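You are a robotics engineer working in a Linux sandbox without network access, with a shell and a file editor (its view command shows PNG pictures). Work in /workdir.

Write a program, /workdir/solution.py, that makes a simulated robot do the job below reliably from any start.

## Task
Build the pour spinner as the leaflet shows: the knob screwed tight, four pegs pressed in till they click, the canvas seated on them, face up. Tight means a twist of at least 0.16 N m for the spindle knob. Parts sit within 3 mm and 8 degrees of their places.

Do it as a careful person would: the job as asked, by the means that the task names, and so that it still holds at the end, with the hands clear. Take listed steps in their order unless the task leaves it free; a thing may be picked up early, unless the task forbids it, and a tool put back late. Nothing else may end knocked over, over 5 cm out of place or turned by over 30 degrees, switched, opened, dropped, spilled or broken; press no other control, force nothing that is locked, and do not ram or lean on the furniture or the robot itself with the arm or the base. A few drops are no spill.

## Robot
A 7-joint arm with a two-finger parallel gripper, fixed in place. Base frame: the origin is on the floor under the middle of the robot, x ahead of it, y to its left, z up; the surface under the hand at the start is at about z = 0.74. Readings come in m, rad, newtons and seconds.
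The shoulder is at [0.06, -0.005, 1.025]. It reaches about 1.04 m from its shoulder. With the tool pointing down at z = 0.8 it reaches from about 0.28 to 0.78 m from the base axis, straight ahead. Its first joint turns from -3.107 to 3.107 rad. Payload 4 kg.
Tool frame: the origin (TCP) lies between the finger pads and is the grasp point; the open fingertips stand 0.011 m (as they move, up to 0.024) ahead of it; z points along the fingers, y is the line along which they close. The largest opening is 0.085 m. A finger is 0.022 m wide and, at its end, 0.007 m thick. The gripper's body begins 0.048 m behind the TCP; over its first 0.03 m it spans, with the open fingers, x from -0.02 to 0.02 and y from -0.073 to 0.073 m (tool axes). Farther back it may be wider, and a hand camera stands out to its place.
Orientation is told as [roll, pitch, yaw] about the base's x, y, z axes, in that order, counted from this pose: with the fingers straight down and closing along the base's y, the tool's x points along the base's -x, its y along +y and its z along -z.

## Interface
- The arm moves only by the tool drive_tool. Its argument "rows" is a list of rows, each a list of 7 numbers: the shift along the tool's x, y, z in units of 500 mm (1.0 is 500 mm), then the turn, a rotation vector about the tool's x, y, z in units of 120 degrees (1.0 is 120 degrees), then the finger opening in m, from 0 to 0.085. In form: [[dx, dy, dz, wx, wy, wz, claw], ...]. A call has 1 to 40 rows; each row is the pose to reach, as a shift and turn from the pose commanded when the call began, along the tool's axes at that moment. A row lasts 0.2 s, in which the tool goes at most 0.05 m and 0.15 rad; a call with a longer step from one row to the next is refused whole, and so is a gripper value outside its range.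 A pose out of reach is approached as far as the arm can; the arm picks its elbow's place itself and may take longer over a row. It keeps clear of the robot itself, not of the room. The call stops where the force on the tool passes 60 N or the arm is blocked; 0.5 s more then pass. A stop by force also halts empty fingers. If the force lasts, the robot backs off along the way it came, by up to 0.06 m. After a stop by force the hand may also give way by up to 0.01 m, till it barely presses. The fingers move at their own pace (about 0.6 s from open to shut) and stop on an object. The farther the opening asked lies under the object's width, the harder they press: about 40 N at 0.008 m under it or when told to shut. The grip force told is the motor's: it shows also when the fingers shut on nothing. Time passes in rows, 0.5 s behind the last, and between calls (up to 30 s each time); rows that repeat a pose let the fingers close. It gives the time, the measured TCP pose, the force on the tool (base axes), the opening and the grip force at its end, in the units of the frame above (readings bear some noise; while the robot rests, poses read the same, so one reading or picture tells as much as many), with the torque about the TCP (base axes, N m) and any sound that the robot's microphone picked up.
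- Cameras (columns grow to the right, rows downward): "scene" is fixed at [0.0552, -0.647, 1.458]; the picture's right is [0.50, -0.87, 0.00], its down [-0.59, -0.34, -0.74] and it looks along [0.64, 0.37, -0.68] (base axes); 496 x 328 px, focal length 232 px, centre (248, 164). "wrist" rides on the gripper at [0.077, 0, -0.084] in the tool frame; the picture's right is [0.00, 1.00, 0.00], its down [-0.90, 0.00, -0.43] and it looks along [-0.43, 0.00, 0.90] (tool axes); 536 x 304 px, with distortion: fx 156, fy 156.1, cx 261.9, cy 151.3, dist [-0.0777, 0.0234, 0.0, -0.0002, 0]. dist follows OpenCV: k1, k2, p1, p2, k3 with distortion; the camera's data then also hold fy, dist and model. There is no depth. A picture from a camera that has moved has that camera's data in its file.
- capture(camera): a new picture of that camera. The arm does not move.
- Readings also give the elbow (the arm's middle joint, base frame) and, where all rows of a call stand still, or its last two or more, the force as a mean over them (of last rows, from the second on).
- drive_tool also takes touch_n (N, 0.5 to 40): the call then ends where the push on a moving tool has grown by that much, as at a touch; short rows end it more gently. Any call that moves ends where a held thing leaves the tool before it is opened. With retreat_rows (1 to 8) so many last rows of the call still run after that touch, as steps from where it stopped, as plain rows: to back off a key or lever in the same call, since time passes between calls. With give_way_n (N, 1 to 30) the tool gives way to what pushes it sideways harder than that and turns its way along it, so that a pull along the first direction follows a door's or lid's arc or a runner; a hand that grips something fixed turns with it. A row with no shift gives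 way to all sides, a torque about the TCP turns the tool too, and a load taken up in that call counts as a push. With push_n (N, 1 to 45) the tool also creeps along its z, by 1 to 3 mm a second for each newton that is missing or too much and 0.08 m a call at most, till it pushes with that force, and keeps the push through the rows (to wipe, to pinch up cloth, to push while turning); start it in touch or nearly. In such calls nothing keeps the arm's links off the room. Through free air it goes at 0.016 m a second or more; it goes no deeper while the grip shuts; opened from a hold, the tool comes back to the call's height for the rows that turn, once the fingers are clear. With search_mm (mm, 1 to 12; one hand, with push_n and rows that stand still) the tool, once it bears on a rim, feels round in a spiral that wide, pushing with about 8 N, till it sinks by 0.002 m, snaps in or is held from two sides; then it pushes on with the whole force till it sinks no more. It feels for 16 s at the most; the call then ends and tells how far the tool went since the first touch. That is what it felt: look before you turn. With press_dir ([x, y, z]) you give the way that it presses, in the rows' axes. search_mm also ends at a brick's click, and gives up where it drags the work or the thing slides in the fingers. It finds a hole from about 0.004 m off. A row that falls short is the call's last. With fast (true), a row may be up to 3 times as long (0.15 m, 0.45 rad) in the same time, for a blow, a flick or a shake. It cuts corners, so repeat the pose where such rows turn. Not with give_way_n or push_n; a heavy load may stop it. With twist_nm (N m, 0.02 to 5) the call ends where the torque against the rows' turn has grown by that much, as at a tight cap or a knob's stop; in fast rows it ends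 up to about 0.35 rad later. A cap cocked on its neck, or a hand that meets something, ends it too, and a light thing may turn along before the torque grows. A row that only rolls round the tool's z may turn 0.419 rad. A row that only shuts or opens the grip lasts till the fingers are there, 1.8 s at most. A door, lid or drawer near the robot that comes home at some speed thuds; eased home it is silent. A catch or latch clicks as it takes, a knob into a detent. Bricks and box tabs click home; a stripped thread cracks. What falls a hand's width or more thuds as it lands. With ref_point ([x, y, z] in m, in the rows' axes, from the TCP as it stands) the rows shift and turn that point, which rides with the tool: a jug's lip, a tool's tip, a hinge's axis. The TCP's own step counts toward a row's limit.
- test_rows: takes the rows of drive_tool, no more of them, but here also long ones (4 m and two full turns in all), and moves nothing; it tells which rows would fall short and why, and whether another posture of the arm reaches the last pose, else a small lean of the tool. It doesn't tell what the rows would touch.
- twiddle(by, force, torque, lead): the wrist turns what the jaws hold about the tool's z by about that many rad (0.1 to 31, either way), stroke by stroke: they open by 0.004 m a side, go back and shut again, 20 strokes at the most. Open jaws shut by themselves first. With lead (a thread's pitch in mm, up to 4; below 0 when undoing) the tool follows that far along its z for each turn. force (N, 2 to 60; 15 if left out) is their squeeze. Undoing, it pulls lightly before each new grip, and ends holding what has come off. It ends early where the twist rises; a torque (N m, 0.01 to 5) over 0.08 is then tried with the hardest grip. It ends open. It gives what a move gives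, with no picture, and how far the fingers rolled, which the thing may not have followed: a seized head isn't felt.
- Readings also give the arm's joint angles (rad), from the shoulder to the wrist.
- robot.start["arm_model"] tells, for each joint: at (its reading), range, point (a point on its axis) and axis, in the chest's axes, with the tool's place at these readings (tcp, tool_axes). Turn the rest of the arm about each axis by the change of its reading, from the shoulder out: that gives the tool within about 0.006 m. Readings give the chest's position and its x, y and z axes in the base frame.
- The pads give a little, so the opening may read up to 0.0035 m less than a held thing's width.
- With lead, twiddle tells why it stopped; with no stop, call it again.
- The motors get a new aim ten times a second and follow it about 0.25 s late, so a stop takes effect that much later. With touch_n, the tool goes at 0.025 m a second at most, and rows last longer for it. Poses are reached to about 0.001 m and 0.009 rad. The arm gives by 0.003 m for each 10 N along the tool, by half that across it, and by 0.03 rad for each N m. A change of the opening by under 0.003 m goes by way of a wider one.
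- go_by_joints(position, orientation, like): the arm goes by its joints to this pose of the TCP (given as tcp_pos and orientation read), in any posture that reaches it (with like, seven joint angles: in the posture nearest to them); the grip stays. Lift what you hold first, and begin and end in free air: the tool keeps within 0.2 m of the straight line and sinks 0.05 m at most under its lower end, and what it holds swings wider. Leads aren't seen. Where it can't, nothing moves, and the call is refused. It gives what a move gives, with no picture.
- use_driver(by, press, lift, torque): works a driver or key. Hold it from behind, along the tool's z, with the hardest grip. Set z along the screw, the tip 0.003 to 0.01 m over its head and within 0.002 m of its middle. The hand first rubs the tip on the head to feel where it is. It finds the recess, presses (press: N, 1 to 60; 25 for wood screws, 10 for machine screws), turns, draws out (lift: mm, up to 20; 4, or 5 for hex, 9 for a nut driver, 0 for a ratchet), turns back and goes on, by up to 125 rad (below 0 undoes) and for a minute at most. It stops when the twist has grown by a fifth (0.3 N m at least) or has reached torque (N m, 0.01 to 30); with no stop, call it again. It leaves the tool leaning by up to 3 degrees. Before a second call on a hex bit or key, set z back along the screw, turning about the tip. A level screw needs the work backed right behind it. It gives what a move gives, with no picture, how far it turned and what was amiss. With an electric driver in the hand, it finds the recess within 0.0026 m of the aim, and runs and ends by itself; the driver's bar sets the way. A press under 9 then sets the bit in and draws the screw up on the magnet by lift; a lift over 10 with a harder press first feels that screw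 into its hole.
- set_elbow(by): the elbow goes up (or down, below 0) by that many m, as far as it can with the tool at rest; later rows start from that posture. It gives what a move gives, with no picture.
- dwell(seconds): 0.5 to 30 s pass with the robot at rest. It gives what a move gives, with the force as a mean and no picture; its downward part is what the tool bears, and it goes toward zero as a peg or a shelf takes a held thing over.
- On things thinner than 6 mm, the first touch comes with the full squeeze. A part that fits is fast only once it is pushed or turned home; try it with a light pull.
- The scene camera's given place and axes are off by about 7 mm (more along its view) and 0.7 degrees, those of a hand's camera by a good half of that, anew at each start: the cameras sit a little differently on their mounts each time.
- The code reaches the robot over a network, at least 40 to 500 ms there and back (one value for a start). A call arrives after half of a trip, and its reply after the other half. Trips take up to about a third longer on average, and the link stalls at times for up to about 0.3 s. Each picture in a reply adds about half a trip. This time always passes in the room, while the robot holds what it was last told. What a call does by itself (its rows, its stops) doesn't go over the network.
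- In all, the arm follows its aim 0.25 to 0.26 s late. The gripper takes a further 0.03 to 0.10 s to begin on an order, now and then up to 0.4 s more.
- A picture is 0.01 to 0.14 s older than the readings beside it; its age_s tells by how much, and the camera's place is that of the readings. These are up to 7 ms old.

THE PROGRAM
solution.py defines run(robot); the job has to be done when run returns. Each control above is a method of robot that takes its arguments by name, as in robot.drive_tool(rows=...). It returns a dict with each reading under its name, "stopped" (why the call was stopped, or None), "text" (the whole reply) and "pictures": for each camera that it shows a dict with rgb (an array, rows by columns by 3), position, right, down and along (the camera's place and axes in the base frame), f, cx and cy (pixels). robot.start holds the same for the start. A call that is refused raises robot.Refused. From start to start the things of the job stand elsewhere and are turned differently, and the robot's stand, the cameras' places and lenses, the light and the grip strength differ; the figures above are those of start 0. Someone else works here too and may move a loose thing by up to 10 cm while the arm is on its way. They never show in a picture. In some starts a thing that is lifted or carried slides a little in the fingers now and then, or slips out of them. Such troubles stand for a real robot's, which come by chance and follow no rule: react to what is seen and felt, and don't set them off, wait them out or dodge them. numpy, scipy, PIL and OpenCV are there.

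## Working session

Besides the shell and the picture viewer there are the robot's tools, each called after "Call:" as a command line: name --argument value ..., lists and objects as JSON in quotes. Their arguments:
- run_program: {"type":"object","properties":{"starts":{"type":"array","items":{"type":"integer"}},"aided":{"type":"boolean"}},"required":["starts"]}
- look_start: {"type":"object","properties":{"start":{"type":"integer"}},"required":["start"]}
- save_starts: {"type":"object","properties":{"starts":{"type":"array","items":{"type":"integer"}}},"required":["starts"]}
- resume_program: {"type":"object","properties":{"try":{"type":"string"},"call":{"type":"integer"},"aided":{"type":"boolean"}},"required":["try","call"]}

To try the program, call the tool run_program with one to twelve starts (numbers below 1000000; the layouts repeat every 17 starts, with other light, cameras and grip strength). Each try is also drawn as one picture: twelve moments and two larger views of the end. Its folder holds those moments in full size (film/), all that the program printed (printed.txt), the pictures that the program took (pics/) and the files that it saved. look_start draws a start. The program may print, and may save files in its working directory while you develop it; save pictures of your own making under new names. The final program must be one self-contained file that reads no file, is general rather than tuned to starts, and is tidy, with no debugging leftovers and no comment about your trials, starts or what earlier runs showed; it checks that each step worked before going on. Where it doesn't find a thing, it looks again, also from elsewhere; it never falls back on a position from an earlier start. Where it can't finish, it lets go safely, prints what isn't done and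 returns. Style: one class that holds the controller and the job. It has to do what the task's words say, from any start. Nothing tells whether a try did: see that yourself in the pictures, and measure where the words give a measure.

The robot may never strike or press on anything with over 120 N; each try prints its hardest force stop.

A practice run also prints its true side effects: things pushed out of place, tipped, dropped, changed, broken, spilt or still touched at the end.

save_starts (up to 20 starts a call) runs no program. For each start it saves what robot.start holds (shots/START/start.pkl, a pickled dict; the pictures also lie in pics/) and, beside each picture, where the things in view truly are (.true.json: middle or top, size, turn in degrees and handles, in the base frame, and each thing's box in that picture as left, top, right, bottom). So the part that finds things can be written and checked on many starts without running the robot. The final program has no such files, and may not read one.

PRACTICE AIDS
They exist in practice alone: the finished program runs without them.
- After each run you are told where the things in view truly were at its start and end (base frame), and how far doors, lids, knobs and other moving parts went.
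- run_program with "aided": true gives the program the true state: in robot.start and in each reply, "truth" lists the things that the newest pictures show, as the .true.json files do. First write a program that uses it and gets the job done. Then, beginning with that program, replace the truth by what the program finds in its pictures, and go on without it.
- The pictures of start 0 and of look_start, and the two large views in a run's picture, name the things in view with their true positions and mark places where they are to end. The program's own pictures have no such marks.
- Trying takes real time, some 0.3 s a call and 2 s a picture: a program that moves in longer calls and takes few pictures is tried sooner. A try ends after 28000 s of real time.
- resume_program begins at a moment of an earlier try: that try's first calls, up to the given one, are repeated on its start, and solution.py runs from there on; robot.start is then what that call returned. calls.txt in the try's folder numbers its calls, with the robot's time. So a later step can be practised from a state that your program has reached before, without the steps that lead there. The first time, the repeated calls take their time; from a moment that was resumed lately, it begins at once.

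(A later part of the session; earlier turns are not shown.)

```bash
cd /workdir && ls && wc -l src/*.py && cat src/a_geom.py src/b_shapes.py
```

```text
__pycache__
dev
pics
runs
shots
solution.py
src
src_v1
src_v2
src_v3
src_v4
src_v5
src_v6
start0
v
  102 src/a_geom.py
  158 src/b_shapes.py
  198 src/c_views.py
   65 src/d_calib.py
  169 src/e_find.py
  168 src/f_plan.py
  363 src/g_ctrl.py
  531 src/h_job.py
 1754 total
"""Builds the pour spinner: bearing, hub, both arms, collar, knob, four pegs and the canvas."""
from functools import partial
from itertools import product
from types import SimpleNamespace as Record

import cv2
import numpy as np
from scipy.optimize import least_squares
from scipy.spatial.transform import Rotation

UP = np.array([0.0, 0.0, 1.0])
TABLE = 0.7405
OPEN = 0.085


# ---------------------------------------------------------------- geometry

def unit(v):
    return v / np.maximum(np.linalg.norm(v, axis=-1, keepdims=True), 1e-12)


def length(v):
    return float(np.linalg.norm(v))


def pairs(items):
    return zip(items, items[1:])


def portions(items, size):
    return [items[first:first + size] for first in range(0, len(items), size)]


def wrap(angle, period=2 * np.pi):
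    return (angle + period / 2) % period - period / 2


def heading(angle):
    return np.array([np.cos(angle), np.sin(angle), 0.0])


def bearing_of(v):
    return float(np.arctan2(v[1], v[0]))


def turn(rotvec):
    return cv2.Rodrigues(np.asarray(rotvec, float))[0]


def rotvec_of(matrix):
    return Rotation.from_matrix(matrix[:3, :3]).as_rotvec()


def frame(position=(0, 0, 0), axes=np.eye(3)):
    pose = np.eye(4)
    pose[:3, :3], pose[:3, 3] = axes, position
    return pose


def upright(position, yaw=0.0):
    return frame(position, turn(yaw * UP))


def inverse(pose):
    return np.linalg.inv(pose)


def carry(pose, points):
    return np.asarray(points) @ pose[:3, :3].T + pose[:3, 3]


def shifted(pose, by):
    return frame(pose[:3, 3] + by, pose[:3, :3])


def turned(pose, rotvec, about=None):
    """The pose turned about a point (its own origin unless given)."""
    about = pose[:3, 3] if about is None else about
    spin = turn(rotvec)
    return frame(about + spin @ (pose[:3, 3] - about), spin @ pose[:3, :3])


def swing(a, b):
    """The shortest rotation vector that takes direction a to direction b."""
    axis = np.cross(a, b)
    return unit(axis) * np.arctan2(length(axis), a @ b)


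def tilt_of(pose):
    return float(np.arccos(np.clip(pose[2, 2], -1, 1)))


def hand(twist, lean=0.0, toward=0.0):
    """Tool axes: fingers down, camera on the side `twist`, then the tips leant `toward` a bearing."""
    down = np.array([heading(twist), heading(twist - np.pi / 2), -UP]).T
    return turn(lean * heading(toward - np.pi / 2)) @ down


def tip_ahead(width):
    """How far the fingertips stand ahead of the TCP at this opening."""
    return np.sqrt(0.0571 ** 2 - (width / 2 - 0.0049) ** 2) - 0.0325


# ---------------------------------------------------------------- shapes
# A shape is a set of turned walls (z0, z1, r0, r1, bore) and blocks (low corner, high corner)
# with the edges that a camera sees on it. Its origin is the middle of its underside.

def shape(walls=(), blocks=(), rings=(), lines=(), pitch=0.002):
    points, tangents = [], []
    for radius, z, *middle in rings:
        angles = np.linspace(0, 2 * np.pi, max(16, int(2 * np.pi * radius / pitch)), endpoint=False)
        spokes = np.c_[np.cos(angles), np.sin(angles), 0 * angles]
        points.append(radius * spokes + [*(middle or (0, 0)), z])
        tangents.append(np.cross(UP, spokes))
    for a, b in np.array(lines, float):
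        count = max(2, int(length(b - a) / pitch))
        points.append(a + np.outer((np.arange(count) + 0.5) / count, b - a))
        tangents.append(np.tile(unit(b - a), (count, 1)))
    points = np.vstack(points)
    size = max([np.abs(points).max()] + [wall[1] for wall in walls])
    return Record(walls=walls, blocks=np.array(blocks, float), pitch=pitch, size=size, points=points,
                  tangents=np.vstack(tangents), middle=points[:, 2].max() / 2 * UP)


def corners(low, high):
    return np.array([[x, y, z] for x in (low[0], high[0]) for y in (low[1], high[1])
                     for z in (low[2], high[2])])


def ring_of(radius, z):
    return np.array([radius * heading(a) + z * UP for a in np.arange(12) * np.pi / 6])


def block_lines(low, high):
    ends = corners(low, high)
    return [(ends[i], ends[i | bit]) for i in range(8) for bit in (1, 2, 4) if not i & bit]


def slab(x, y, z, rings=(), pitch=0.004):
    block = (-x / 2, -y / 2, 0), (x / 2, y / 2, z)
    return shape(blocks=[block], lines=block_lines(*block), rings=rings, pitch=pitch)


def puck(radius, height, marks=()):
    return shape(walls=[(0, height, radius, radius, 0)], pitch=0.0015,
                 rings=[(radius, 0), (radius, height)] + [(mark, height) for mark in marks])


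def spinner_arm(notch_up):
    half, side, height, notch = 0.088, 0.011, 0.014, 0.0114
    rings = [(0.00415, height, way * PEG_RADIUS, 0) for way in (-1, 1)]
    if not notch_up:
        return slab(2 * half, 2 * side, height, rings + [(0.0053, height)], 0.003)
    ends = [((-half, -side, 0), (-notch, side, height)), ((notch, -side, 0), (half, side, height))]
    middle = (-half, -side, 0), (half, side, height / 2)
    return shape(blocks=ends + [middle], lines=block_lines(*ends[0]) + block_lines(*ends[1]),
                 rings=rings + [(0.0053, height / 2)], pitch=0.003)


def crossed_arms():
    half, side, height = 0.088, 0.011, 0.014
    bars = [((-half, -side, 0), (half, side, height)), ((-side, -half, 0), (side, half, height))]
    return shape(blocks=bars, lines=block_lines(*bars[0]) + block_lines(*bars[1]), pitch=0.002,
                 rings=[(0.00415, height, *(PEG_RADIUS * heading(k * np.pi / 2))[:2]) for k in range(4)])


def peg_rack():
    bar, foot = ((-0.1, -0.016, 0), (0.1, 0.016, 0.016)), ((-0.1, -0.022, 0), (0.1, 0.022, 0.005))
    return shape(blocks=[bar, foot], lines=block_lines(*bar), pitch=0.004,
                 rings=[(0.004, 0.016, x, 0) for x in (-0.075, -0.025, 0.025, 0.075)])


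PEG_RADIUS, FLANGE = 0.0725, 0.045
TRAY_RADIUS, TRAY_FLOOR, TRAY_RIM = 0.13, 0.011, 0.032
LEAFLET_LEAN = 0.56
SHAPES = {
    "bearing": puck(0.0172, 0.011, (0.014, 0.0093, 0.005)),
    "hub": puck(0.0258, 0.014, (0.005,)),
    "blue arm": spinner_arm(True),
    "orange arm": spinner_arm(False),
    "rotor": crossed_arms(),
    "collar": puck(0.0125, 0.010, (0.005,)),
    "knob": shape(walls=[(0, 0.005, 0.009, 0.009, 0), (0.005, 0.0135, 0.016, 0.016, 0),
                         (0.0135, 0.0175, 0.012, 0.012, 0)],
                  rings=[(0.016, 0.005), (0.016, 0.0135), (0.012, 0.0175)], pitch=0.0015),
    "peg": shape(walls=[(0, 0.009, 0.0038, 0.0038, 0), (0.009, 0.036, 0.008, 0.008, 0),
                        (0.036, 0.045, 0.008, 0.012, 0), (0.045, 0.055, 0.0048, 0.0036, 0)],
                 rings=[(0.0038, 0), (0.008, 0.009), (0.012, 0.045), (0.0048, 0.045), (0.0032, 0.055)],
                 pitch=0.0015),
    "canvas": slab(0.15, 0.15, 0.016),
    "rack": peg_rack(),
    "rest": slab(0.17, 0.06, 0.04),
    "leaflet": slab(0.313, 0.42, 0.004, pitch=0.008),
    "bottle": shape(walls=[(0, 0.12, 0.025, 0.025, 0), (0.12, 0.16, 0.02, 0.008, 0)],
                    rings=[(0.025, 0)], pitch=0.005),
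    "tray": shape(walls=[(0, TRAY_RIM, TRAY_RADIUS, TRAY_RADIUS, 0.1265),
                         (0, 0.002, TRAY_RADIUS, TRAY_RADIUS, 0),
                         (0, 0.018, 0.0215, 0.0215, 0), (0.018, 0.029, 0.0215, 0.011, 0),
                         (0.029, 0.09, 0.005, 0.0045, 0)],
                  rings=[(TRAY_RADIUS, TRAY_RIM), (0.1265, TRAY_RIM), (0.0215, 0.018)], pitch=0.004),
}


def distance_to(body, points):
    """Signed distance from points (in the shape's frame) to the shape."""
    nearest = np.full(points.shape[:-1], np.inf)
    radius, z = np.hypot(points[..., 0], points[..., 1]), points[..., 2]
    for z0, z1, r0, r1, bore in body.walls:
        across = radius - np.interp(z, (z0, z1), (r0, r1))
        across = np.maximum(across, bore - radius) if bore else across
        along = np.maximum(z0 - z, z - z1)
        outside = np.hypot(np.maximum(across, 0), np.maximum(along, 0))
        nearest = np.minimum(nearest, outside + np.minimum(np.maximum(across, along), 0))
    for low, high in body.blocks:
        over = np.maximum(low - points, points - high)
        outside = np.linalg.norm(np.maximum(over, 0), axis=-1)
        nearest = np.minimum(nearest, outside + np.minimum(over.max(-1), 0))
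    return nearest


def middle_of(thing):
    return carry(thing.pose, thing.body.middle)


def outline(body, pose, eye, others=()):
    """Edge points and their directions (base frame) that are in sight from `eye`."""
    local_eye = carry(inverse(pose), eye)
    points, tangents = [body.points], [body.tangents]
    away, side = np.hypot(*local_eye[:2]), bearing_of(local_eye)
    for z0, z1, r0, r1, _ in body.walls:
        grazing = (r0 + (local_eye[2] - z0) * (r1 - r0) / (z1 - z0)) / max(away, 1e-6)
        if abs(grazing) < 0.95:
            count = max(1, int((z1 - z0) / body.pitch))
            for way in (-1, 1):
                spoke = heading(side + way * np.arccos(grazing))
                a, b = r0 * spoke + z0 * UP, r1 * spoke + z1 * UP
                points.append(a + np.outer((np.arange(count) + 0.5) / count, b - a))
                tangents.append(np.tile(unit(b - a), (count, 1)))
    points, tangents = carry(pose, np.vstack(points)), np.vstack(tangents) @ pose[:3, :3].T
    sight = points[:, None] + unit(eye - points)[:, None] * np.geomspace(0.001, 0.09, 18)[:, None]
    seen = distance_to(body, carry(inverse(pose), sight)).min(1) > -0.0002
    for other, place in others:
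        seen &= distance_to(other, carry(inverse(place), sight)).min(1) > -0.0002
    return points[seen], tangents[seen]


def hand_pieces(width):
    """Convex pieces of the fingers (tool frame), each given by its corners."""
    tip, gap, pieces = tip_ahead(width), width / 2, []
    for way in (-1, 1):
        pad = corners((-0.011, gap, tip - 0.038), (0.011, gap + 0.0075, tip))
        neck = corners((-0.008, gap + 0.004, tip - 0.038), (0.008, gap + 0.014, tip - 0.02))
        heel = corners((-0.0135, gap + 0.004, tip - 0.064), (0.0135, gap + 0.029, tip - 0.046))
        link = corners((-0.02, gap + 0.001, tip - 0.052), (0.02, gap + 0.014, tip - 0.041))
        root = corners((-0.02, 0.006, -0.085), (0.02, 0.02, -0.075))
        knuckle = corners((-0.0135, 0.045, -0.095), (0.0135, 0.071, -0.078))
        pieces += [piece * (1, way, 1) for piece in
                   (pad, np.r_[neck, heel], np.r_[link, root], np.r_[heel, knuckle])]
    return pieces
```

```bash
cd /workdir && cat src/c_views.py src/e_find.py
```

```text
# ---------------------------------------------------------------- pictures

def make_view(picture, tool, width):
    """A picture from the hand's camera, with the tool's pose and opening at the time."""
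    u, _, vt = np.linalg.svd(np.array([picture[k] for k in ("right", "down", "along")]).T)
    rgb = picture["rgb"].astype(np.float32)
    view = Record(rgb=rgb, tool=tool, width=width, known=[], told=frame(picture["position"], u @ vt),
                  focal=np.array([picture["f"], picture.get("fy", picture["f"])]),
                  centre=np.array([picture["cx"], picture["cy"]]),
                  dist=np.array(picture.get("dist", np.zeros(5)), float))
    return mounted(view, np.eye(4))


def mounted(view, mount):
    """Puts the camera where the mount's correction says, and masks the fingers."""
    view.camera = view.told @ mount
    view.eye = view.camera[:3, 3]
    rows, columns = view.rgb.shape[:2]
    view.clear = np.zeros((rows, columns), np.float32)
    view.clear[3:int(0.87 * rows) - 1, 3:-3] = 1
    view.clear *= beside_pieces(view, [carry(view.tool, piece) for piece in hand_pieces(view.width)], 1)
    return view


def beside_pieces(view, pieces, margin):
    """A mask of the picture that is 0 on these convex pieces and on a margin of pixels round them."""
    mask = np.ones(view.clear.shape, np.uint8)
    for piece in pieces:
        pixels = np.clip(project(view, piece), -2000, 2000)
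        cv2.fillConvexPoly(mask, cv2.convexHull(np.round(pixels).astype(np.int32)), 0)
    return cv2.erode(mask, np.ones((2 * margin + 1,) * 2, np.uint8))


def blanked(view, height):
    """The picture without those of its known things that rise above a height."""
    pieces = []
    for body, pose in view.known:
        local = [np.r_[ring_of(r0, z0), ring_of(r1, z1)] for z0, z1, r0, r1, _ in body.walls]
        pieces += [carry(pose, piece) for piece in local + [corners(*block) for block in body.blocks]]
    clear = view.clear * beside_pieces(view, [piece for piece in pieces if piece[:, 2].max() > height], 2)
    return Record(**{**vars(view), "clear": clear})


def project(view, points, camera=None):
    camera = view.camera if camera is None else camera
    local = (points - camera[:3, 3]) @ camera[:3, :3]
    flat = np.clip(local[..., :2] / np.maximum(local[..., 2:], 1e-3), -6, 6)
    x, y = flat[..., 0], flat[..., 1]
    k1, k2, p1, p2, k3 = view.dist
    r2 = x * x + y * y
    gain = 1 + r2 * (k1 + r2 * (k2 + r2 * k3))
    bent = np.stack([x * gain + 2 * p1 * x * y + p2 * (r2 + 2 * x * x),
                     y * gain + 2 * p2 * x * y + p1 * (r2 + 2 * y * y)], -1)
    return bent * view.focal + view.centre


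def sample(image, pixels, method=cv2.INTER_LINEAR, border=cv2.BORDER_CONSTANT):
    grid = np.clip(pixels, -9, 9999).astype(np.float32)
    if grid.ndim == 2:
        return cv2.remap(image, grid[None], None, method, borderMode=border)[0]
    return cv2.remap(image, grid, None, method, borderMode=border)


def sight_lines(view, body, pose, others=()):
    """The shape's visible edge points with their pixels and edge normals in a picture."""
    points, tangents = outline(body, pose, view.eye, others)
    pixels = project(view, points)
    run = project(view, points + 0.0002 * tangents) - pixels
    keep = sample(view.clear, pixels) > 0.99 if len(points) else np.zeros(0, bool)
    share = np.minimum(np.linalg.norm(run, axis=1) / 0.0002 * body.pitch, 2.0)
    normals = unit(run)[:, ::-1] * (1, -1)
    return points[keep], pixels[keep], normals[keep], share[keep]


def edge_profiles(view, pixels, normals, reach):
    """Contrast along each normal, less the contrast across it, at quarter-pixel steps."""
    steps = np.arange(-reach - 0.5, reach + 0.51, 0.25)
    line = pixels[:, None] + steps[:, None] * normals[:, None]
    along = 0.75 * normals[:, None, ::-1] * (1, -1)
    left, right = (sample(view.rgb, line + way * along, cv2.INTER_CUBIC, cv2.BORDER_REPLICATE)
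                   for way in (-1, 1))
    middle = (left + right) / 2
    step = np.linalg.norm(middle[:, 4:] - middle[:, :-4], axis=2)
    slant = np.linalg.norm(left - right, axis=2)[:, 2:-2] / 1.5
    level = np.linalg.norm(middle, axis=2).mean(1, keepdims=True) + 40
    return steps[2:-2], step / level, slant / level


def find_edges(view, pixels, normals, reach):
    """Offset of the best edge near each pixel, and how much it is to be trusted (0 to 1)."""
    steps, step, slant = edge_profiles(view, pixels, normals, reach)
    inner = step[:, 1:-1]
    peak = (inner >= step[:, :-2]) & (inner > step[:, 2:])
    clean = np.maximum(inner - slant[:, 1:-1], 0) * peak
    best = np.argmax(np.sqrt(clean) * np.exp(-(steps[1:-1] / reach) ** 2), axis=1)
    rows = np.arange(len(pixels))
    a, b, c = step[rows, best], step[rows, best + 1], step[rows, best + 2]
    offset = steps[best + 1] + 0.125 * np.clip((a - c) / np.minimum(a - 2 * b + c, -1e-9), -1, 1)
    strength = clean[rows, best] ** 2
    return offset, strength / (strength + 0.025 ** 2)


def fit(views, body, pose, slack, others=(), reaches=(4, 3, 2, 1.5, 1.5), about=None, axes=np.eye(3)):
    """Moves a shape onto the edges in the pictures.

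    `slack` is how far it may be off: three shifts and three turns along `axes`, 0 where fixed.
    Returns its pose, the share of its outline that lies on edges, and how much outline was seen.
    """
    slack, total = np.asarray(slack, float), np.zeros(6)
    pivot = np.zeros(3) if about is None else about
    support = seen = 0.0
    for reach in reaches:
        middle, rows = carry(pose, pivot), []
        for view in views:
            points, pixels, normals, share = sight_lines(view, body, pose, others)
            if len(points) < 6:
                continue
            offset, trust = find_edges(view, pixels, normals, reach)
            pull = np.stack([((project(view, points + 1e-4 * axis) - pixels) * normals).sum(1) / 1e-4
                             for axis in axes.T], 1)
            rows.append(np.c_[pull, np.cross((points - middle) @ axes, pull), offset, trust, share])
        if not rows:
            return Record(pose=pose, support=0.0, seen=0.0)
        rows = np.vstack(rows)
        slope, (offset, trust, share) = rows[:, :6] * slack, rows[:, 6:].T
        move = np.zeros(6)
        for scale in (reach, reach / 2, reach / 3):
            weight = share * trust / (1 + ((offset - slope @ move) / scale) ** 2) ** 2 / 2
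            move = np.linalg.solve(slope.T @ (slope * weight[:, None]) + np.eye(6),
                                   slope.T @ (weight * offset) - total)
        total += move
        pose = shifted(turned(pose, axes @ (move * slack)[3:], middle), axes @ (move * slack)[:3])
        seen = share.sum()
        support = (share * trust * np.exp(-((offset - slope @ move) / 0.9) ** 2)).sum() / seen
    return Record(pose=pose, support=support, seen=seen)


def level_grid(area, height, cell):
    xs, ys = np.arange(area[0], area[1], cell), np.arange(area[2], area[3], cell)
    return np.stack([*np.meshgrid(xs, ys, indexing="ij"), np.full((len(xs), len(ys)), height)], -1)


def lay_flat(view, grid):
    """A picture laid on a level grid, and its sharpness there in pixels a cell (0 where hidden)."""
    rows, columns = grid.shape[:2]
    cell = grid[1, 0, 0] - grid[0, 0, 0]
    i, j = np.mgrid[:rows // 4 + 2, :columns // 4 + 2]
    sparse = grid[0, 0] + np.stack([i, j, 0 * i], -1) * 4 * cell
    sharp = view.focal[0] * cell * (view.eye[2] - grid[0, 0, 2]) / ((sparse - view.eye) ** 2).sum(2)
    dense = cv2.warpAffine(np.dstack([project(view, sparse), sharp]).astype(np.float32),
                           np.diag([4.0, 4.0, 1.0])[:2], (columns, rows))
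    pixels = dense[..., :2]
    flat = np.maximum(sample(view.rgb, pixels, cv2.INTER_CUBIC, cv2.BORDER_REPLICATE), 0)
    return flat, np.maximum(dense[..., 2], 0) * (sample(view.clear, pixels) > 0.99)


def overhead(views, area, height, cell=0.002):
    """The pictures laid flat on a level: mean edge direction, median colour and cover."""
    grid = level_grid(area, height, cell)
    edges, layers, weights = 0, [], []
    for view in views:
        flat, sharp = lay_flat(view, grid)
        weight = np.minimum(1.5 * cv2.erode(sharp, np.ones((3, 3), np.uint8)), 1) ** 2
        light = cv2.GaussianBlur(np.log(flat + 20), (0, 0), 0.6)
        gx, gy = (cv2.Scharr(light, -1, *way) / 32 for way in ((0, 1), (1, 0)))
        doubled = [cv2.transform(part, np.ones((1, 3))) for part in (gx * gx - gy * gy, 2 * gx * gy)]
        edges = edges + np.array(doubled) * weight / (cv2.magnitude(*doubled) + 0.05 ** 2)
        layers.append(flat)
        weights.append(weight)
    layers, weights = np.array(layers), np.array(weights)
    cover, order = weights.sum(0), np.argsort(layers[..., 1], axis=0)
    middle = np.argmax(np.cumsum(np.take_along_axis(weights, order, 0), 0) >= cover / 2, axis=0)
    colour = np.take_along_axis(layers, np.take_along_axis(order, middle[None], 0)[..., None], 0)[0]
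    return Record(grid=grid, cell=cell, colour=colour, cover=cover, edges=edges / (cover + 0.05))


def match(level, body, height, yaw=0.0):
    """How well the shape's edges at that height fit a level's edges, for every place on it."""
    on_level = (abs(body.points[:, 2] - height) < 0.0021) & (abs(body.tangents[:, 2]) < 0.1)
    points = body.points[on_level] @ turn(yaw * UP).T / level.cell
    doubled = 2 * (np.arctan2(body.tangents[on_level, 1], body.tangents[on_level, 0]) + yaw)
    half = int(np.abs(points[:, :2]).max()) + 2
    kernel = np.zeros((2 * half + 1, 2 * half + 1, 2), np.float32)
    i, j = np.round(points[:, :2] + half).astype(int).T
    np.add.at(kernel, (i, j), -np.c_[np.cos(doubled), np.sin(doubled)] / len(points))
    return sum(cv2.filter2D(level.edges[k], -1, kernel[..., k], borderType=cv2.BORDER_CONSTANT)
               for k in (0, 1))


def peaks(score, count, apart, floor):
    score, found = score.copy(), []
    while len(found) < count and score.max() > floor:
        i, j = np.unravel_index(score.argmax(), score.shape)
        found.append((i, j))
        score[max(0, i - apart):i + apart + 1, max(0, j - apart):j + apart + 1] = -np.inf
    return found


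# ---------------------------------------------------------------- finding things

def row_of(xs, ys, z):
    return np.array([[x, y, z] for x in xs for y in ys])


def lying(position, yaw):
    """A peg on its side, its middle over `position` and its nub toward `yaw`."""
    axes = turn(yaw * UP) @ turn([0, np.radians(83.7), 0])
    return frame(position + 0.007 * UP - 0.0275 * heading(yaw), axes)


def peg_profile():
    half = [(0, 0.0038), (0.009, 0.0038), (0.009, 0.008), (0.036, 0.008), (0.045, 0.012),
            (0.045, 0.0048), (0.055, 0.0036)]
    path = [(z - 0.0275, r, 0.01) for z, r in half + [(z, -r) for z, r in half[::-1]] + half[:1]]
    return shape(lines=list(pairs(path)), pitch=0.0015)


def look_of(name, level, face, tint, least, yaws=(0.0,), drawn=None, pose=upright, beside=None):
    """How a thing shows: the height of its clearest edges, spots on its top and their tint,
    the least score that counts, the turns to try, and spots beside it that are darker."""
    return Record(name=name, level=level, face=face, tint=tint, least=least, yaws=yaws,
                  drawn=drawn or SHAPES[name], pose=pose, beside=beside)


HALF_TURN = np.arange(45) * np.pi / 45
ARM_FACE = row_of((-0.06, -0.04, -0.02, 0.02, 0.04, 0.06), (-0.004, 0.004), 0.014)
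PEG_AXIS = np.outer((0.014, 0.02, 0.026, 0.032, 0.038), UP)
LOOKS = {
    "bearing": look_of("bearing", 0.011, ring_of(0.0117, 0.011), "red", 0.38),
    "hub": look_of("hub", 0.014, ring_of(0.017, 0.014), "black", 0.45),
    "blue arm": look_of("blue arm", 0.014, ARM_FACE, "blue", 0.5, HALF_TURN),
    "orange arm": look_of("orange arm", 0.014, ARM_FACE, "orange", 0.5, HALF_TURN),
    "collar": look_of("collar", 0.010, ring_of(0.009, 0.010), "brass", 0.42),
    "knob": look_of("knob", 0.012, ring_of(0.009, 0.0175), "black", 0.48),
    "peg": look_of("peg", 0.045, ring_of(0.0085, 0.045), "white", 0.38),
    "lying peg": look_of("peg", 0.010, PEG_AXIS, "white", 0.28, np.arange(30) * np.pi / 15, peg_profile(),
                         lying, np.r_[PEG_AXIS[:4] + (0, 0.013, 0), PEG_AXIS[:4] - (0, 0.013, 0)]),
    "canvas": look_of("canvas", 0.016, row_of((-0.05, 0, 0.05), (-0.05, 0, 0.05), 0.016), "white", 0.55,
                      HALF_TURN[:23]),
    "rack": look_of("rack", 0.016, row_of((-0.09, -0.05, 0, 0.05, 0.09), (-0.008, 0.008), 0.016), "wood", 0.45,
                    HALF_TURN),
}


def above(value, low, high):
    return np.clip((value - low) / (high - low), 0, 1)


def tint_match(colour, tint):
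    """How well colours (as multiples of the bare table's) fit a tint, from 0 to 1."""
    r, g, b = np.moveaxis(np.log(np.maximum(colour, 0) + 0.04), -1, 0)
    vivid = np.maximum(np.maximum(r, g), b) - np.minimum(np.minimum(r, g), b)
    if tint == "red":
        return above(r - g, 0.08, 0.3) * above(g - b, 0.7, 0.35)
    if tint == "black":
        return above(g, -0.25, -0.65) * above(vivid, 0.7, 0.4)
    if tint == "blue":
        return above(b - r, 0.35, 0.7) * above(g - r, 0.1, 0.3)
    if tint == "orange":
        return above(r - g, 0.2, 0.42) * above(r - b, 0.45, 0.8)
    if tint == "brass":
        return above(g - b, 0.15, 0.45) * above(r - g, 0.65, 0.4) * above(r - g, -0.15, 0)
    if tint == "wood":
        return above(r - b, 0.15, 0.35) * above(r - g, 0.5, 0.3)
    if tint == "vivid":
        return above(vivid, 0.7, 1.1)
    return above(vivid, 0.45, 0.25) * above(g, -1.3, -0.7)


def colours_at(views, points):
    pixels = [project(view, points) for view in views]
    return np.vstack([sample(view.rgb, p)[sample(view.clear, p) > 0.99] for view, p in zip(views, pixels)])


def face_tint(views, look, pose, grey):
    """How well the thing's top has its colour in the pictures that show it."""
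    colours = colours_at(views, carry(pose, look.face))
    if len(colours) < 3:
        return 0.0
    tint = float(tint_match(colours / grey, look.tint).mean())
    if look.beside is not None:
        beside = colours_at(views, carry(pose, look.beside))
        tint *= above(np.log((colours.mean() + 9) / (beside.mean() + 9)), 0.02, 0.15) if len(beside) else 0
    return tint


def nearest_views(views, point, count):
    """The pictures that show a point from nearest."""
    showing = [view for view in views if sample(view.clear, project(view, point[None]))[0] > 0.99]
    return sorted(showing, key=lambda view: length(view.eye - point))[:count]


def mean_over(level, image, points):
    """For every place on a level, the image's mean at these points around it."""
    spots = np.round(points[:, :2] / level.cell).astype(int)
    half = np.abs(spots).max()
    padded = cv2.copyMakeBorder(image, half, half, half, half, cv2.BORDER_REPLICATE)
    return sum(padded[i:i + image.shape[0], j:j + image.shape[1]] for i, j in spots + half) / len(spots)


def likely_places(views, look, area, floor, grey, count, allowed):
    """The (score, pose) places within an area at which edges and colour suggest a thing lying on a floor."""
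    level = overhead(views, area, floor + look.level)
    tinted = tint_match(level.colour / grey, look.tint).astype(np.float32)
    light = np.log(level.colour[..., 1] + 9)
    best, best_yaw = np.zeros(tinted.shape), np.zeros(tinted.shape)
    for yaw in look.yaws:
        pose = look.pose(np.zeros(3), yaw)
        colour = mean_over(level, tinted, carry(pose, look.face))
        if look.beside is not None:
            colour *= above(mean_over(level, light, carry(pose, look.face))
                            - mean_over(level, light, carry(pose, look.beside)), 0.02, 0.15)
        score = match(level, look.drawn, look.level, yaw) * (0.15 + 0.85 * colour)
        best_yaw[score > best] = yaw
        best = np.maximum(best, score)
    best *= allowed(level.grid)
    return [(best[spot], look.pose(np.array([*level.grid[spot][:2], floor]), best_yaw[spot]))
            for spot in peaks(best, count, 8, 0.12)]


def candidates(views, look, area, floor, grey, count, allowed):
    """Things of one look that lie flat on a floor within an area, fitted and rated."""
    body, found = SHAPES[look.name], []
    for likely, start in likely_places(views, look, area, floor, grey, count, allowed):
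        showing = nearest_views(views, carry(start, body.middle), 5) or views
        result = fit(showing, body, start, (0.003, 0.003, 0, 0, 0, 0.1 * (len(look.yaws) > 1)), reaches=(2.5, 2, 1.5))
        score = np.sqrt(result.support * likely * face_tint(showing, look, result.pose, grey))
        found.append(Record(body=body, look=look, pose=result.pose, floor=floor, score=score))
    return [thing for thing in found if thing.score > look.least]


def find_tray(views, area):
    level = overhead(views, area, TABLE + TRAY_RIM, 0.005)
    for spot in peaks(match(level, SHAPES["tray"], TRAY_RIM), 1, 1, 0.55):
        start = upright([*level.grid[spot][:2], TABLE])
        return fit(views, SHAPES["tray"], start, (0.01, 0.01, 0, 0, 0, 0)).pose
    return None


def find_leaflet(views, tray):
    """The leaflet that leans behind the tray, found by its long lower edge."""
    x, y = tray[:2]
    level = overhead(views, (x + TRAY_RADIUS, x + 0.34, y - 0.45, y + 0.45), TABLE + 0.004, 0.003)
    foot = shape(lines=[((0, -0.21, 0), (0, 0.21, 0))], pitch=0.003)
    found = []
    for yaw in np.arange(-0.2, 0.21, 0.0125):
        score = match(level, foot, 0, yaw)
        found += [(score[spot], yaw, level.grid[spot]) for spot in peaks(score, 1, 1, 0.25)]
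    fits = []
    for _, yaw, middle in sorted(found, key=lambda entry: -entry[0])[:2]:
        for aside in np.arange(-0.03, 0.031, 0.01):
            start = upright(middle, yaw) @ frame((0, aside, 0), turn([0, LEAFLET_LEAN - np.pi / 2, 0]))
            fits.append(fit(nearest_views(views, middle, 4) or views, SHAPES["leaflet"],
                            start @ frame((0.1565, 0, -0.004)), (0.01, 0.01, 0, 0, 0, 0.03), reaches=(4, 3, 2)))
    return max(fits, key=lambda result: result.support).pose if fits else None


def find_bottles(views, area, grey):
    """The paint bottles: vivid patches wider than any part, each standing at its patch's near end."""
    level = overhead(views, area, TABLE + 0.01, 0.004)
    vivid = ((tint_match(level.colour / grey, "vivid") > 0.5) & (level.cover > 0.1)).astype(np.uint8)
    wide = cv2.erode(vivid, cv2.getStructuringElement(cv2.MORPH_ELLIPSE, (9, 9)), borderValue=0)
    count, labels = cv2.connectedComponents(wide)
    feet = [min(level.grid[labels == label], key=lambda p: length(p[:2])) for label in range(1, count)]
    return [upright([*foot[:2] + 0.01 * unit(foot[:2]), TABLE]) for foot in feet]
```

```bash
cd /workdir && cat src/f_plan.py dev/t_tumble.py
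```

```text
# ---------------------------------------------------------------- reach, room and grips

UPPER_ARM, FOREARM, WRIST_TO_TCP = 0.4208, 0.3143, 0.3095
LEAST_STRETCH, FULL_STRETCH = 0.28, 0.730
GROOVE = 0.007
CORNER_DEPTH = 0.021  # any deeper, the lower finger would meet the peg under that corner


def hand_cloud(width):
    """Points on the hand (tool frame): the pads, and all the rest with camera and wrist."""
    tip = tip_ahead(width)
    pad = np.array([[x, width / 2 + y, tip - z] for x in np.linspace(-0.011, 0.011, 5)
                    for y in (0, 0.0035, 0.007) for z in (0, 0.005, 0.01, 0.016, 0.023, 0.03, 0.037)])
    camera = corners((0.035, -0.03, -0.125), (0.097, 0.03, -0.075))
    rest = [(piece[i] + piece[j]) / 2 for piece in hand_pieces(width)[1:4] + [camera * (1, 1, 1)]
            for i in range(len(piece)) for j in range(i % 2, i + 1, 2)]
    rest += [point for z, radius in ((-0.075, 0.038), (-0.11, 0.042), (-0.15, 0.046), (-0.2, 0.048),
                                     (-0.26, 0.05), (-0.31, 0.06)) for point in ring_of(radius, z)]
    rest = np.unique(np.round(np.r_[rest, np.array(rest) * (1, -1, 1)] / 0.003), axis=0) * 0.003
    return np.r_[pad, pad * (1, -1, 1)], rest


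def posture(shoulder, tool):
    """With the elbow up: the stretch from shoulder to wrist, the wrist's bend and the hand's roll."""
    span = tool[:3, 3] - WRIST_TO_TCP * tool[:3, 2] - shoulder
    stretch, along = length(span), unit(span)
    across = unit(np.cross(UP, along))
    cosine = np.clip((UPPER_ARM ** 2 + stretch ** 2 - FOREARM ** 2) / (2 * UPPER_ARM * stretch), -1, 1)
    forearm = unit(span - UPPER_ARM * (cosine * along + np.sqrt(1 - cosine ** 2) * np.cross(along, across)))
    hinge = unit(np.cross(forearm, tool[:3, 2]))
    hinge = hinge if hinge @ across > -0.5 else -hinge
    roll = np.arctan2(np.cross(hinge, tool[:3, 1]) @ tool[:3, 2], -hinge @ tool[:3, 1])
    return stretch, float(np.arccos(np.clip(forearm @ tool[:3, 2], -1, 1))), float(roll)


def strain(shoulder, tool):
    """How awkward a pose is for the arm: 0 at ease, infinite out of reach."""
    stretch, bend, roll = posture(shoulder, tool)
    if not LEAST_STRETCH - 0.02 < stretch < FULL_STRETCH or bend > 2.0 or abs(roll) > 2.6:
        return np.inf
    return float(above(stretch, 0.70, 0.74) + above(stretch, 0.34, 0.24) + 2 * above(bend, 0.35, 0)
                 + above(bend, 1.8, 2.1) + 0.06 * roll ** 2 + above(abs(roll), 2.0, 2.6))


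def between(start, goal, share, long_way=False):
    """The pose part of the way from start to goal, with lean and twist blended apart."""
    leans = [swing(-UP, pose[:3, 2]) for pose in (start, goal)]
    first, last = (bearing_of(turn(-lean) @ pose[:3, 0]) for lean, pose in zip(leans, (start, goal)))
    twist = wrap(last - first)
    twist -= 2 * np.pi * np.sign(twist) * long_way
    return frame(start[:3, 3] + share * (goal - start)[:3, 3],
                 turn(leans[0] + share * (leans[1] - leans[0])) @ hand(first + share * twist))


def steps(start, goal, pace=0.045, long_way=False):
    """Poses from start to goal, each within one row of the one before."""
    probes = [between(start, goal, share, long_way) for share in np.linspace(0, 1, 9)]
    angle = 8 * max(length(rotvec_of(inverse(a) @ b)) for a, b in pairs(probes))
    count = int(max(length((goal - start)[:3, 3]) / pace, angle / 0.135)) + 1
    return [between(start, goal, (k + 1) / count, long_way) for k in range(count)]


def joined(poses):
    """The steps from the first pose through all the others."""
    return [pose for a, b in pairs(poses) if np.abs(a - b).max() > 1e-4 for pose in steps(a, b)]


def backed(tool, by):
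    return shifted(tool, -by * tool[:3, 2])


def grip_at(point, axes, on_pad, width, spare, floor, cost):
    """A grip that has `point` at a spot on the pads (across, from the tip), clear of the floor."""
    tool = frame(point - axes @ (on_pad[0], 0, tip_ahead(width) - on_pad[1]), axes)
    tips = [(x, way * (w / 2 + y), tip_ahead(w)) for x in (-0.011, 0.011) for way in (-1, 1)
            for y in (0, 0.007) for w in (width, width + 2 * spare)]
    rise = max(0.0, floor + 0.0015 - carry(tool, tips)[:, 2].min())
    tool = shifted(tool, rise * UP)
    return Record(entry=tool, tool=tool, width=width, opening=width + 2 * spare, askew=abs(axes[2, 1]) > 0.05,
                  carried=np.eye(4), cost=cost + 120 * max(0.0, 0.008 - spare))


def squared(thing, in_hand):
    """A thing's pose in the hand once the closing pads have lined it up and centred it."""
    middle = thing.body.middle
    long_axis = in_hand[:3, 2 if thing.look.name == "peg" else 0]
    if len(thing.look.yaws) > 1 and abs(long_axis[1]) < 0.7:
        in_hand = turned(in_hand, swing(long_axis, unit(long_axis * (1, 0, 1))), carry(in_hand, middle))
    return shifted(in_hand, (0, -carry(in_hand, middle)[1], 0))


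def corner_grip(canvas, slant, side, slope, tipping):
    """A pinch on the canvas's corner at (-x, +y), from a bearing `slant` right of its x axis.

    Low over the table the hand enters at a `slope`; its lower finger then tips the canvas up about
    the far edge of its rest until it lies parallel with the pads. `carried` is that motion, in which
    the canvas also slides a little: away from a flat finger, down a steep one.
    """
    ahead, across, edge = heading(-slant), side * heading(-slant - np.pi / 2), np.array([1.0, 0, 0])
    tip = np.array([-0.075, 0.075, 0.008]) + CORNER_DEPTH * heading(-np.pi / 4)
    level = frame(tip - tip_ahead(0.016) * ahead, np.array([across, np.cross(ahead, across), ahead]).T)
    opening = (0.016 + 0.023 * np.sin(slope)) / np.cos(slope) + (0.009 if slope else 0.014)
    under = (opening - 0.016) / 2 - (0.004 if slope else 0.007)
    entry = shifted(level, under * UP + (tip_ahead(0.016) - tip_ahead(opening)) * ahead)
    entry = turned(entry, slope * edge, np.array([0, 0.075, 0]))
    tipped = canvas @ turned(np.eye(4), tipping * edge, np.array([0, -0.03, 0]))
    pushed = frame(np.interp(np.degrees(slope), (0, 25, 35, 45), (0.001, 0.003, 0.002, -0.004)) * ahead)
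    return Record(entry=canvas @ entry, tool=tipped @ level, width=0.013, opening=opening, askew=False,
                  carried=tipped @ pushed @ inverse(canvas),
                  cost=5 * tipping + slope + 2 * abs(slant - np.pi / 4))


def grips_for(thing):
    """The ways to take a thing that suit its shape, each with a cost; not yet checked for room."""
    name, pose, floor = thing.look.name, thing.pose, thing.floor
    leans, twists = np.radians([0, 8, 16, 24, 32, 40, -8, -16, -24]), np.arange(24) * np.pi / 12
    if name == "canvas":
        for slant, side in product(np.radians([30, 38, 45, 52, 60]), (1, -1)):
            for corner in np.arange(4) * np.pi / 2:
                yield corner_grip(pose @ upright((0, 0, 0), corner), slant, side, 0, 0)
            for slope, tipping in product(np.radians([25, 30, 35, 45]), np.radians([12, 16, 20, 24, 28])):
                near_left = pose @ upright((0, 0, 0), -np.pi / 2 * round(bearing_of(pose[:3, 0]) / (np.pi / 2)))
                yield corner_grip(near_left, slant, side, slope, tipping)
    elif name.endswith("arm"):
        for way, spare in product((0, np.pi), (0.008, 0.004)):
            twist = bearing_of(pose[:3, 0]) + way
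            for offset, lean, roll in product((0.028, 0.045, -0.028, -0.045), leans, (0, -0.2, 0.2)):
                axes = turn(roll * heading(twist)) @ hand(twist, lean, twist)
                point = pose[:3, 3] - (offset + 0.012 * np.sign(offset) * abs(lean)) * heading(twist)
                yield grip_at(point, axes, (0, 0), 0.022, spare, floor,
                              1.5 * abs(lean) + 15 * abs(roll) + 0.7 * (offset < 0) + 0.8 * (abs(offset) > 0.03))
    elif thing.look is LOOKS["lying peg"]:
        for way, lean, roll, spare in product((0, np.pi), np.radians(range(-40, 61, 10)), (0, -0.25, 0.25),
                                              (0.008, 0.005)):
            twist = bearing_of(pose[:3, 2]) + way
            axes = turn(roll * heading(twist)) @ hand(twist, lean, twist)
            toward_pin = -axes[:, 2] @ pose[:3, 2]
            point = carry(pose, (0.023 if toward_pin > 0.3 else 0.018) * UP) - 0.008 * UP
            yield grip_at(point, axes, (-0.011 * np.clip(3 * lean, -1, 1), 0), 0.016, spare, floor,
                          5 * abs(roll) + abs(toward_pin - 0.6))
    elif name == "peg":
        for twist, lean, spare in product(twists, np.r_[leans, 0.84, 0.96], (0.008, 0.004)):
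            flange = carry(pose, FLANGE * UP)
            grip = grip_at(flange, hand(twist, lean, twist), (np.clip(-0.028 * lean, -0.009, 0.009), 0), 0.009,
                           spare, flange[2] - 0.0007, 1.5 * abs(lean))
            grip.askew = abs(lean) > 0.45
            yield grip
    else:
        width = 2 * max(wall[2] for wall in thing.body.walls)
        for twist, lean, spare in product(twists, leans, (0.009, 0.004)):
            yield grip_at(pose[:3, 3], hand(twist, lean, twist), (-0.011 * np.sin(lean), 0), width, spare, floor,
                          1.5 * abs(lean))


def drags_for(peg):
    """The ways to bear on a lying peg, each with the bearings in which it then follows the fingers:
    any if it sits in the groove between the fingertips, else those along its axis."""
    yaw = bearing_of(peg.pose[:3, 2])
    for along, skew, lean, roll in product((0.014, 0.022, 0.03), np.arange(8) * np.pi / 4,
                                           np.radians(range(-30, 61, 15)), (0, -0.3, 0.3)):
        back, twist, in_groove = carry(peg.pose, along * UP) + 0.007 * UP, yaw + skew, abs(np.sin(skew)) < 0.1
        for aside in (0, -0.002, 0.002) if in_groove else (0,):
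            drag = grip_at(back + aside * heading(yaw + np.pi / 2), turn(roll * heading(twist)) @ hand(twist, lean, twist),
                           (-0.011 * np.clip(5 * lean, -1, 1), 0), GROOVE * in_groove, 0, back[2] - 0.002,
                           abs(lean) + 4 * abs(roll) + 200 * abs(aside) + 50 * abs(along - 0.022) + 1 - in_groove)
            drag.bearings = yaw + np.arange(0, 12, 1 if in_groove else 6) * np.pi / 6
            yield drag
exec(open('/workdir/dev/lib.py').read())
def overturned(body,pose): return turned(pose,np.pi*pose[:3,0],carry(pose,body.middle))
def any_tint(views,look,pose,grey):
    body=SHAPES[look.name]; flat=look.face*(1,1,0); T=[]
    for view in views:
        t=[face_tint([view],Record(**{**vars(look),'face':flat+k*body.middle}),pose,grey) for k in (0,1,2)]
        if max(t)>0: T.append(max(t))
    return np.mean(T) if T else 0
def tumbled(views,look,start,grey,others):
    body=SHAPES[look.name]; middle=carry(start,body.middle); yaw=bearing_of(start[:3,0])
    views=nearest_views(views,middle,4) or views
    starts=[start]+[turned(start,tilt*heading(yaw+k*np.pi/4),middle) for tilt in (0.2,0.45,0.9,np.pi/2) for k in range(8)]
    a=0.003/body.size*1.5
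    free=lambda p,re: fit(views,body,p,(0.003,0.003,0.006,a,a,a),others,re,body.middle)
    rough=sorted((free(p,(5,3,2)) for p in starts),key=lambda r:-r.support)[:4]
    return max((free(r.pose,(3,2,1.5,1.5)) for r in rough),key=lambda r:r.support),views
if __name__=='__main__':
  for o in drops()[int(sys.argv[1])::2]:
    t0=time.time(); vs=views_of(o); st=o['states'][-1]; look=LOOKS[o['name']]; c=np.array(o['true']['centre'])+0.0005*UP; x,y=o['at'][:2]; body=SHAPES[look.name]
    area=(x-.22,x+.22,y-.22,y+.22)
    seeds=sorted((s for h in (0.012,0.026,0.04,0.055,0.075) for s in likely_places(vs,look,area,TABLE+h-look.level,st['grey'],3,lambda g:1)),key=lambda s:-s[0])
    use=[]
    for s,p in seeds:
        if all(length((p-q)[:3,3])>0.02 for _,q in use) and len(use)<4: use.append((s,p))
    out=[]
    for s,p in use:
        r,sh=tumbled(vs,look,p,st['grey'],[(SHAPES['tray'],st['things']['tray'])])
        out.append((r.support,any_tint(sh,look,r.pose,st['grey']),s,1e3*length(carry(r.pose,body.middle)-c),np.degrees(tilt_of(r.pose)),r.seen))
    out.sort(key=lambda e:-e[0]*e[1]); tt=o['true']['tilt']
    print(o['run'][-7:],o['name'].replace(' ','_'),min(tt,180-tt),' | '.join('s%.2f t%.2f l%.2f e%.0f a%.0f n%.0f'%e for e in out[:3]),'%.0fs'%(time.time()-t0),flush=True)
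```

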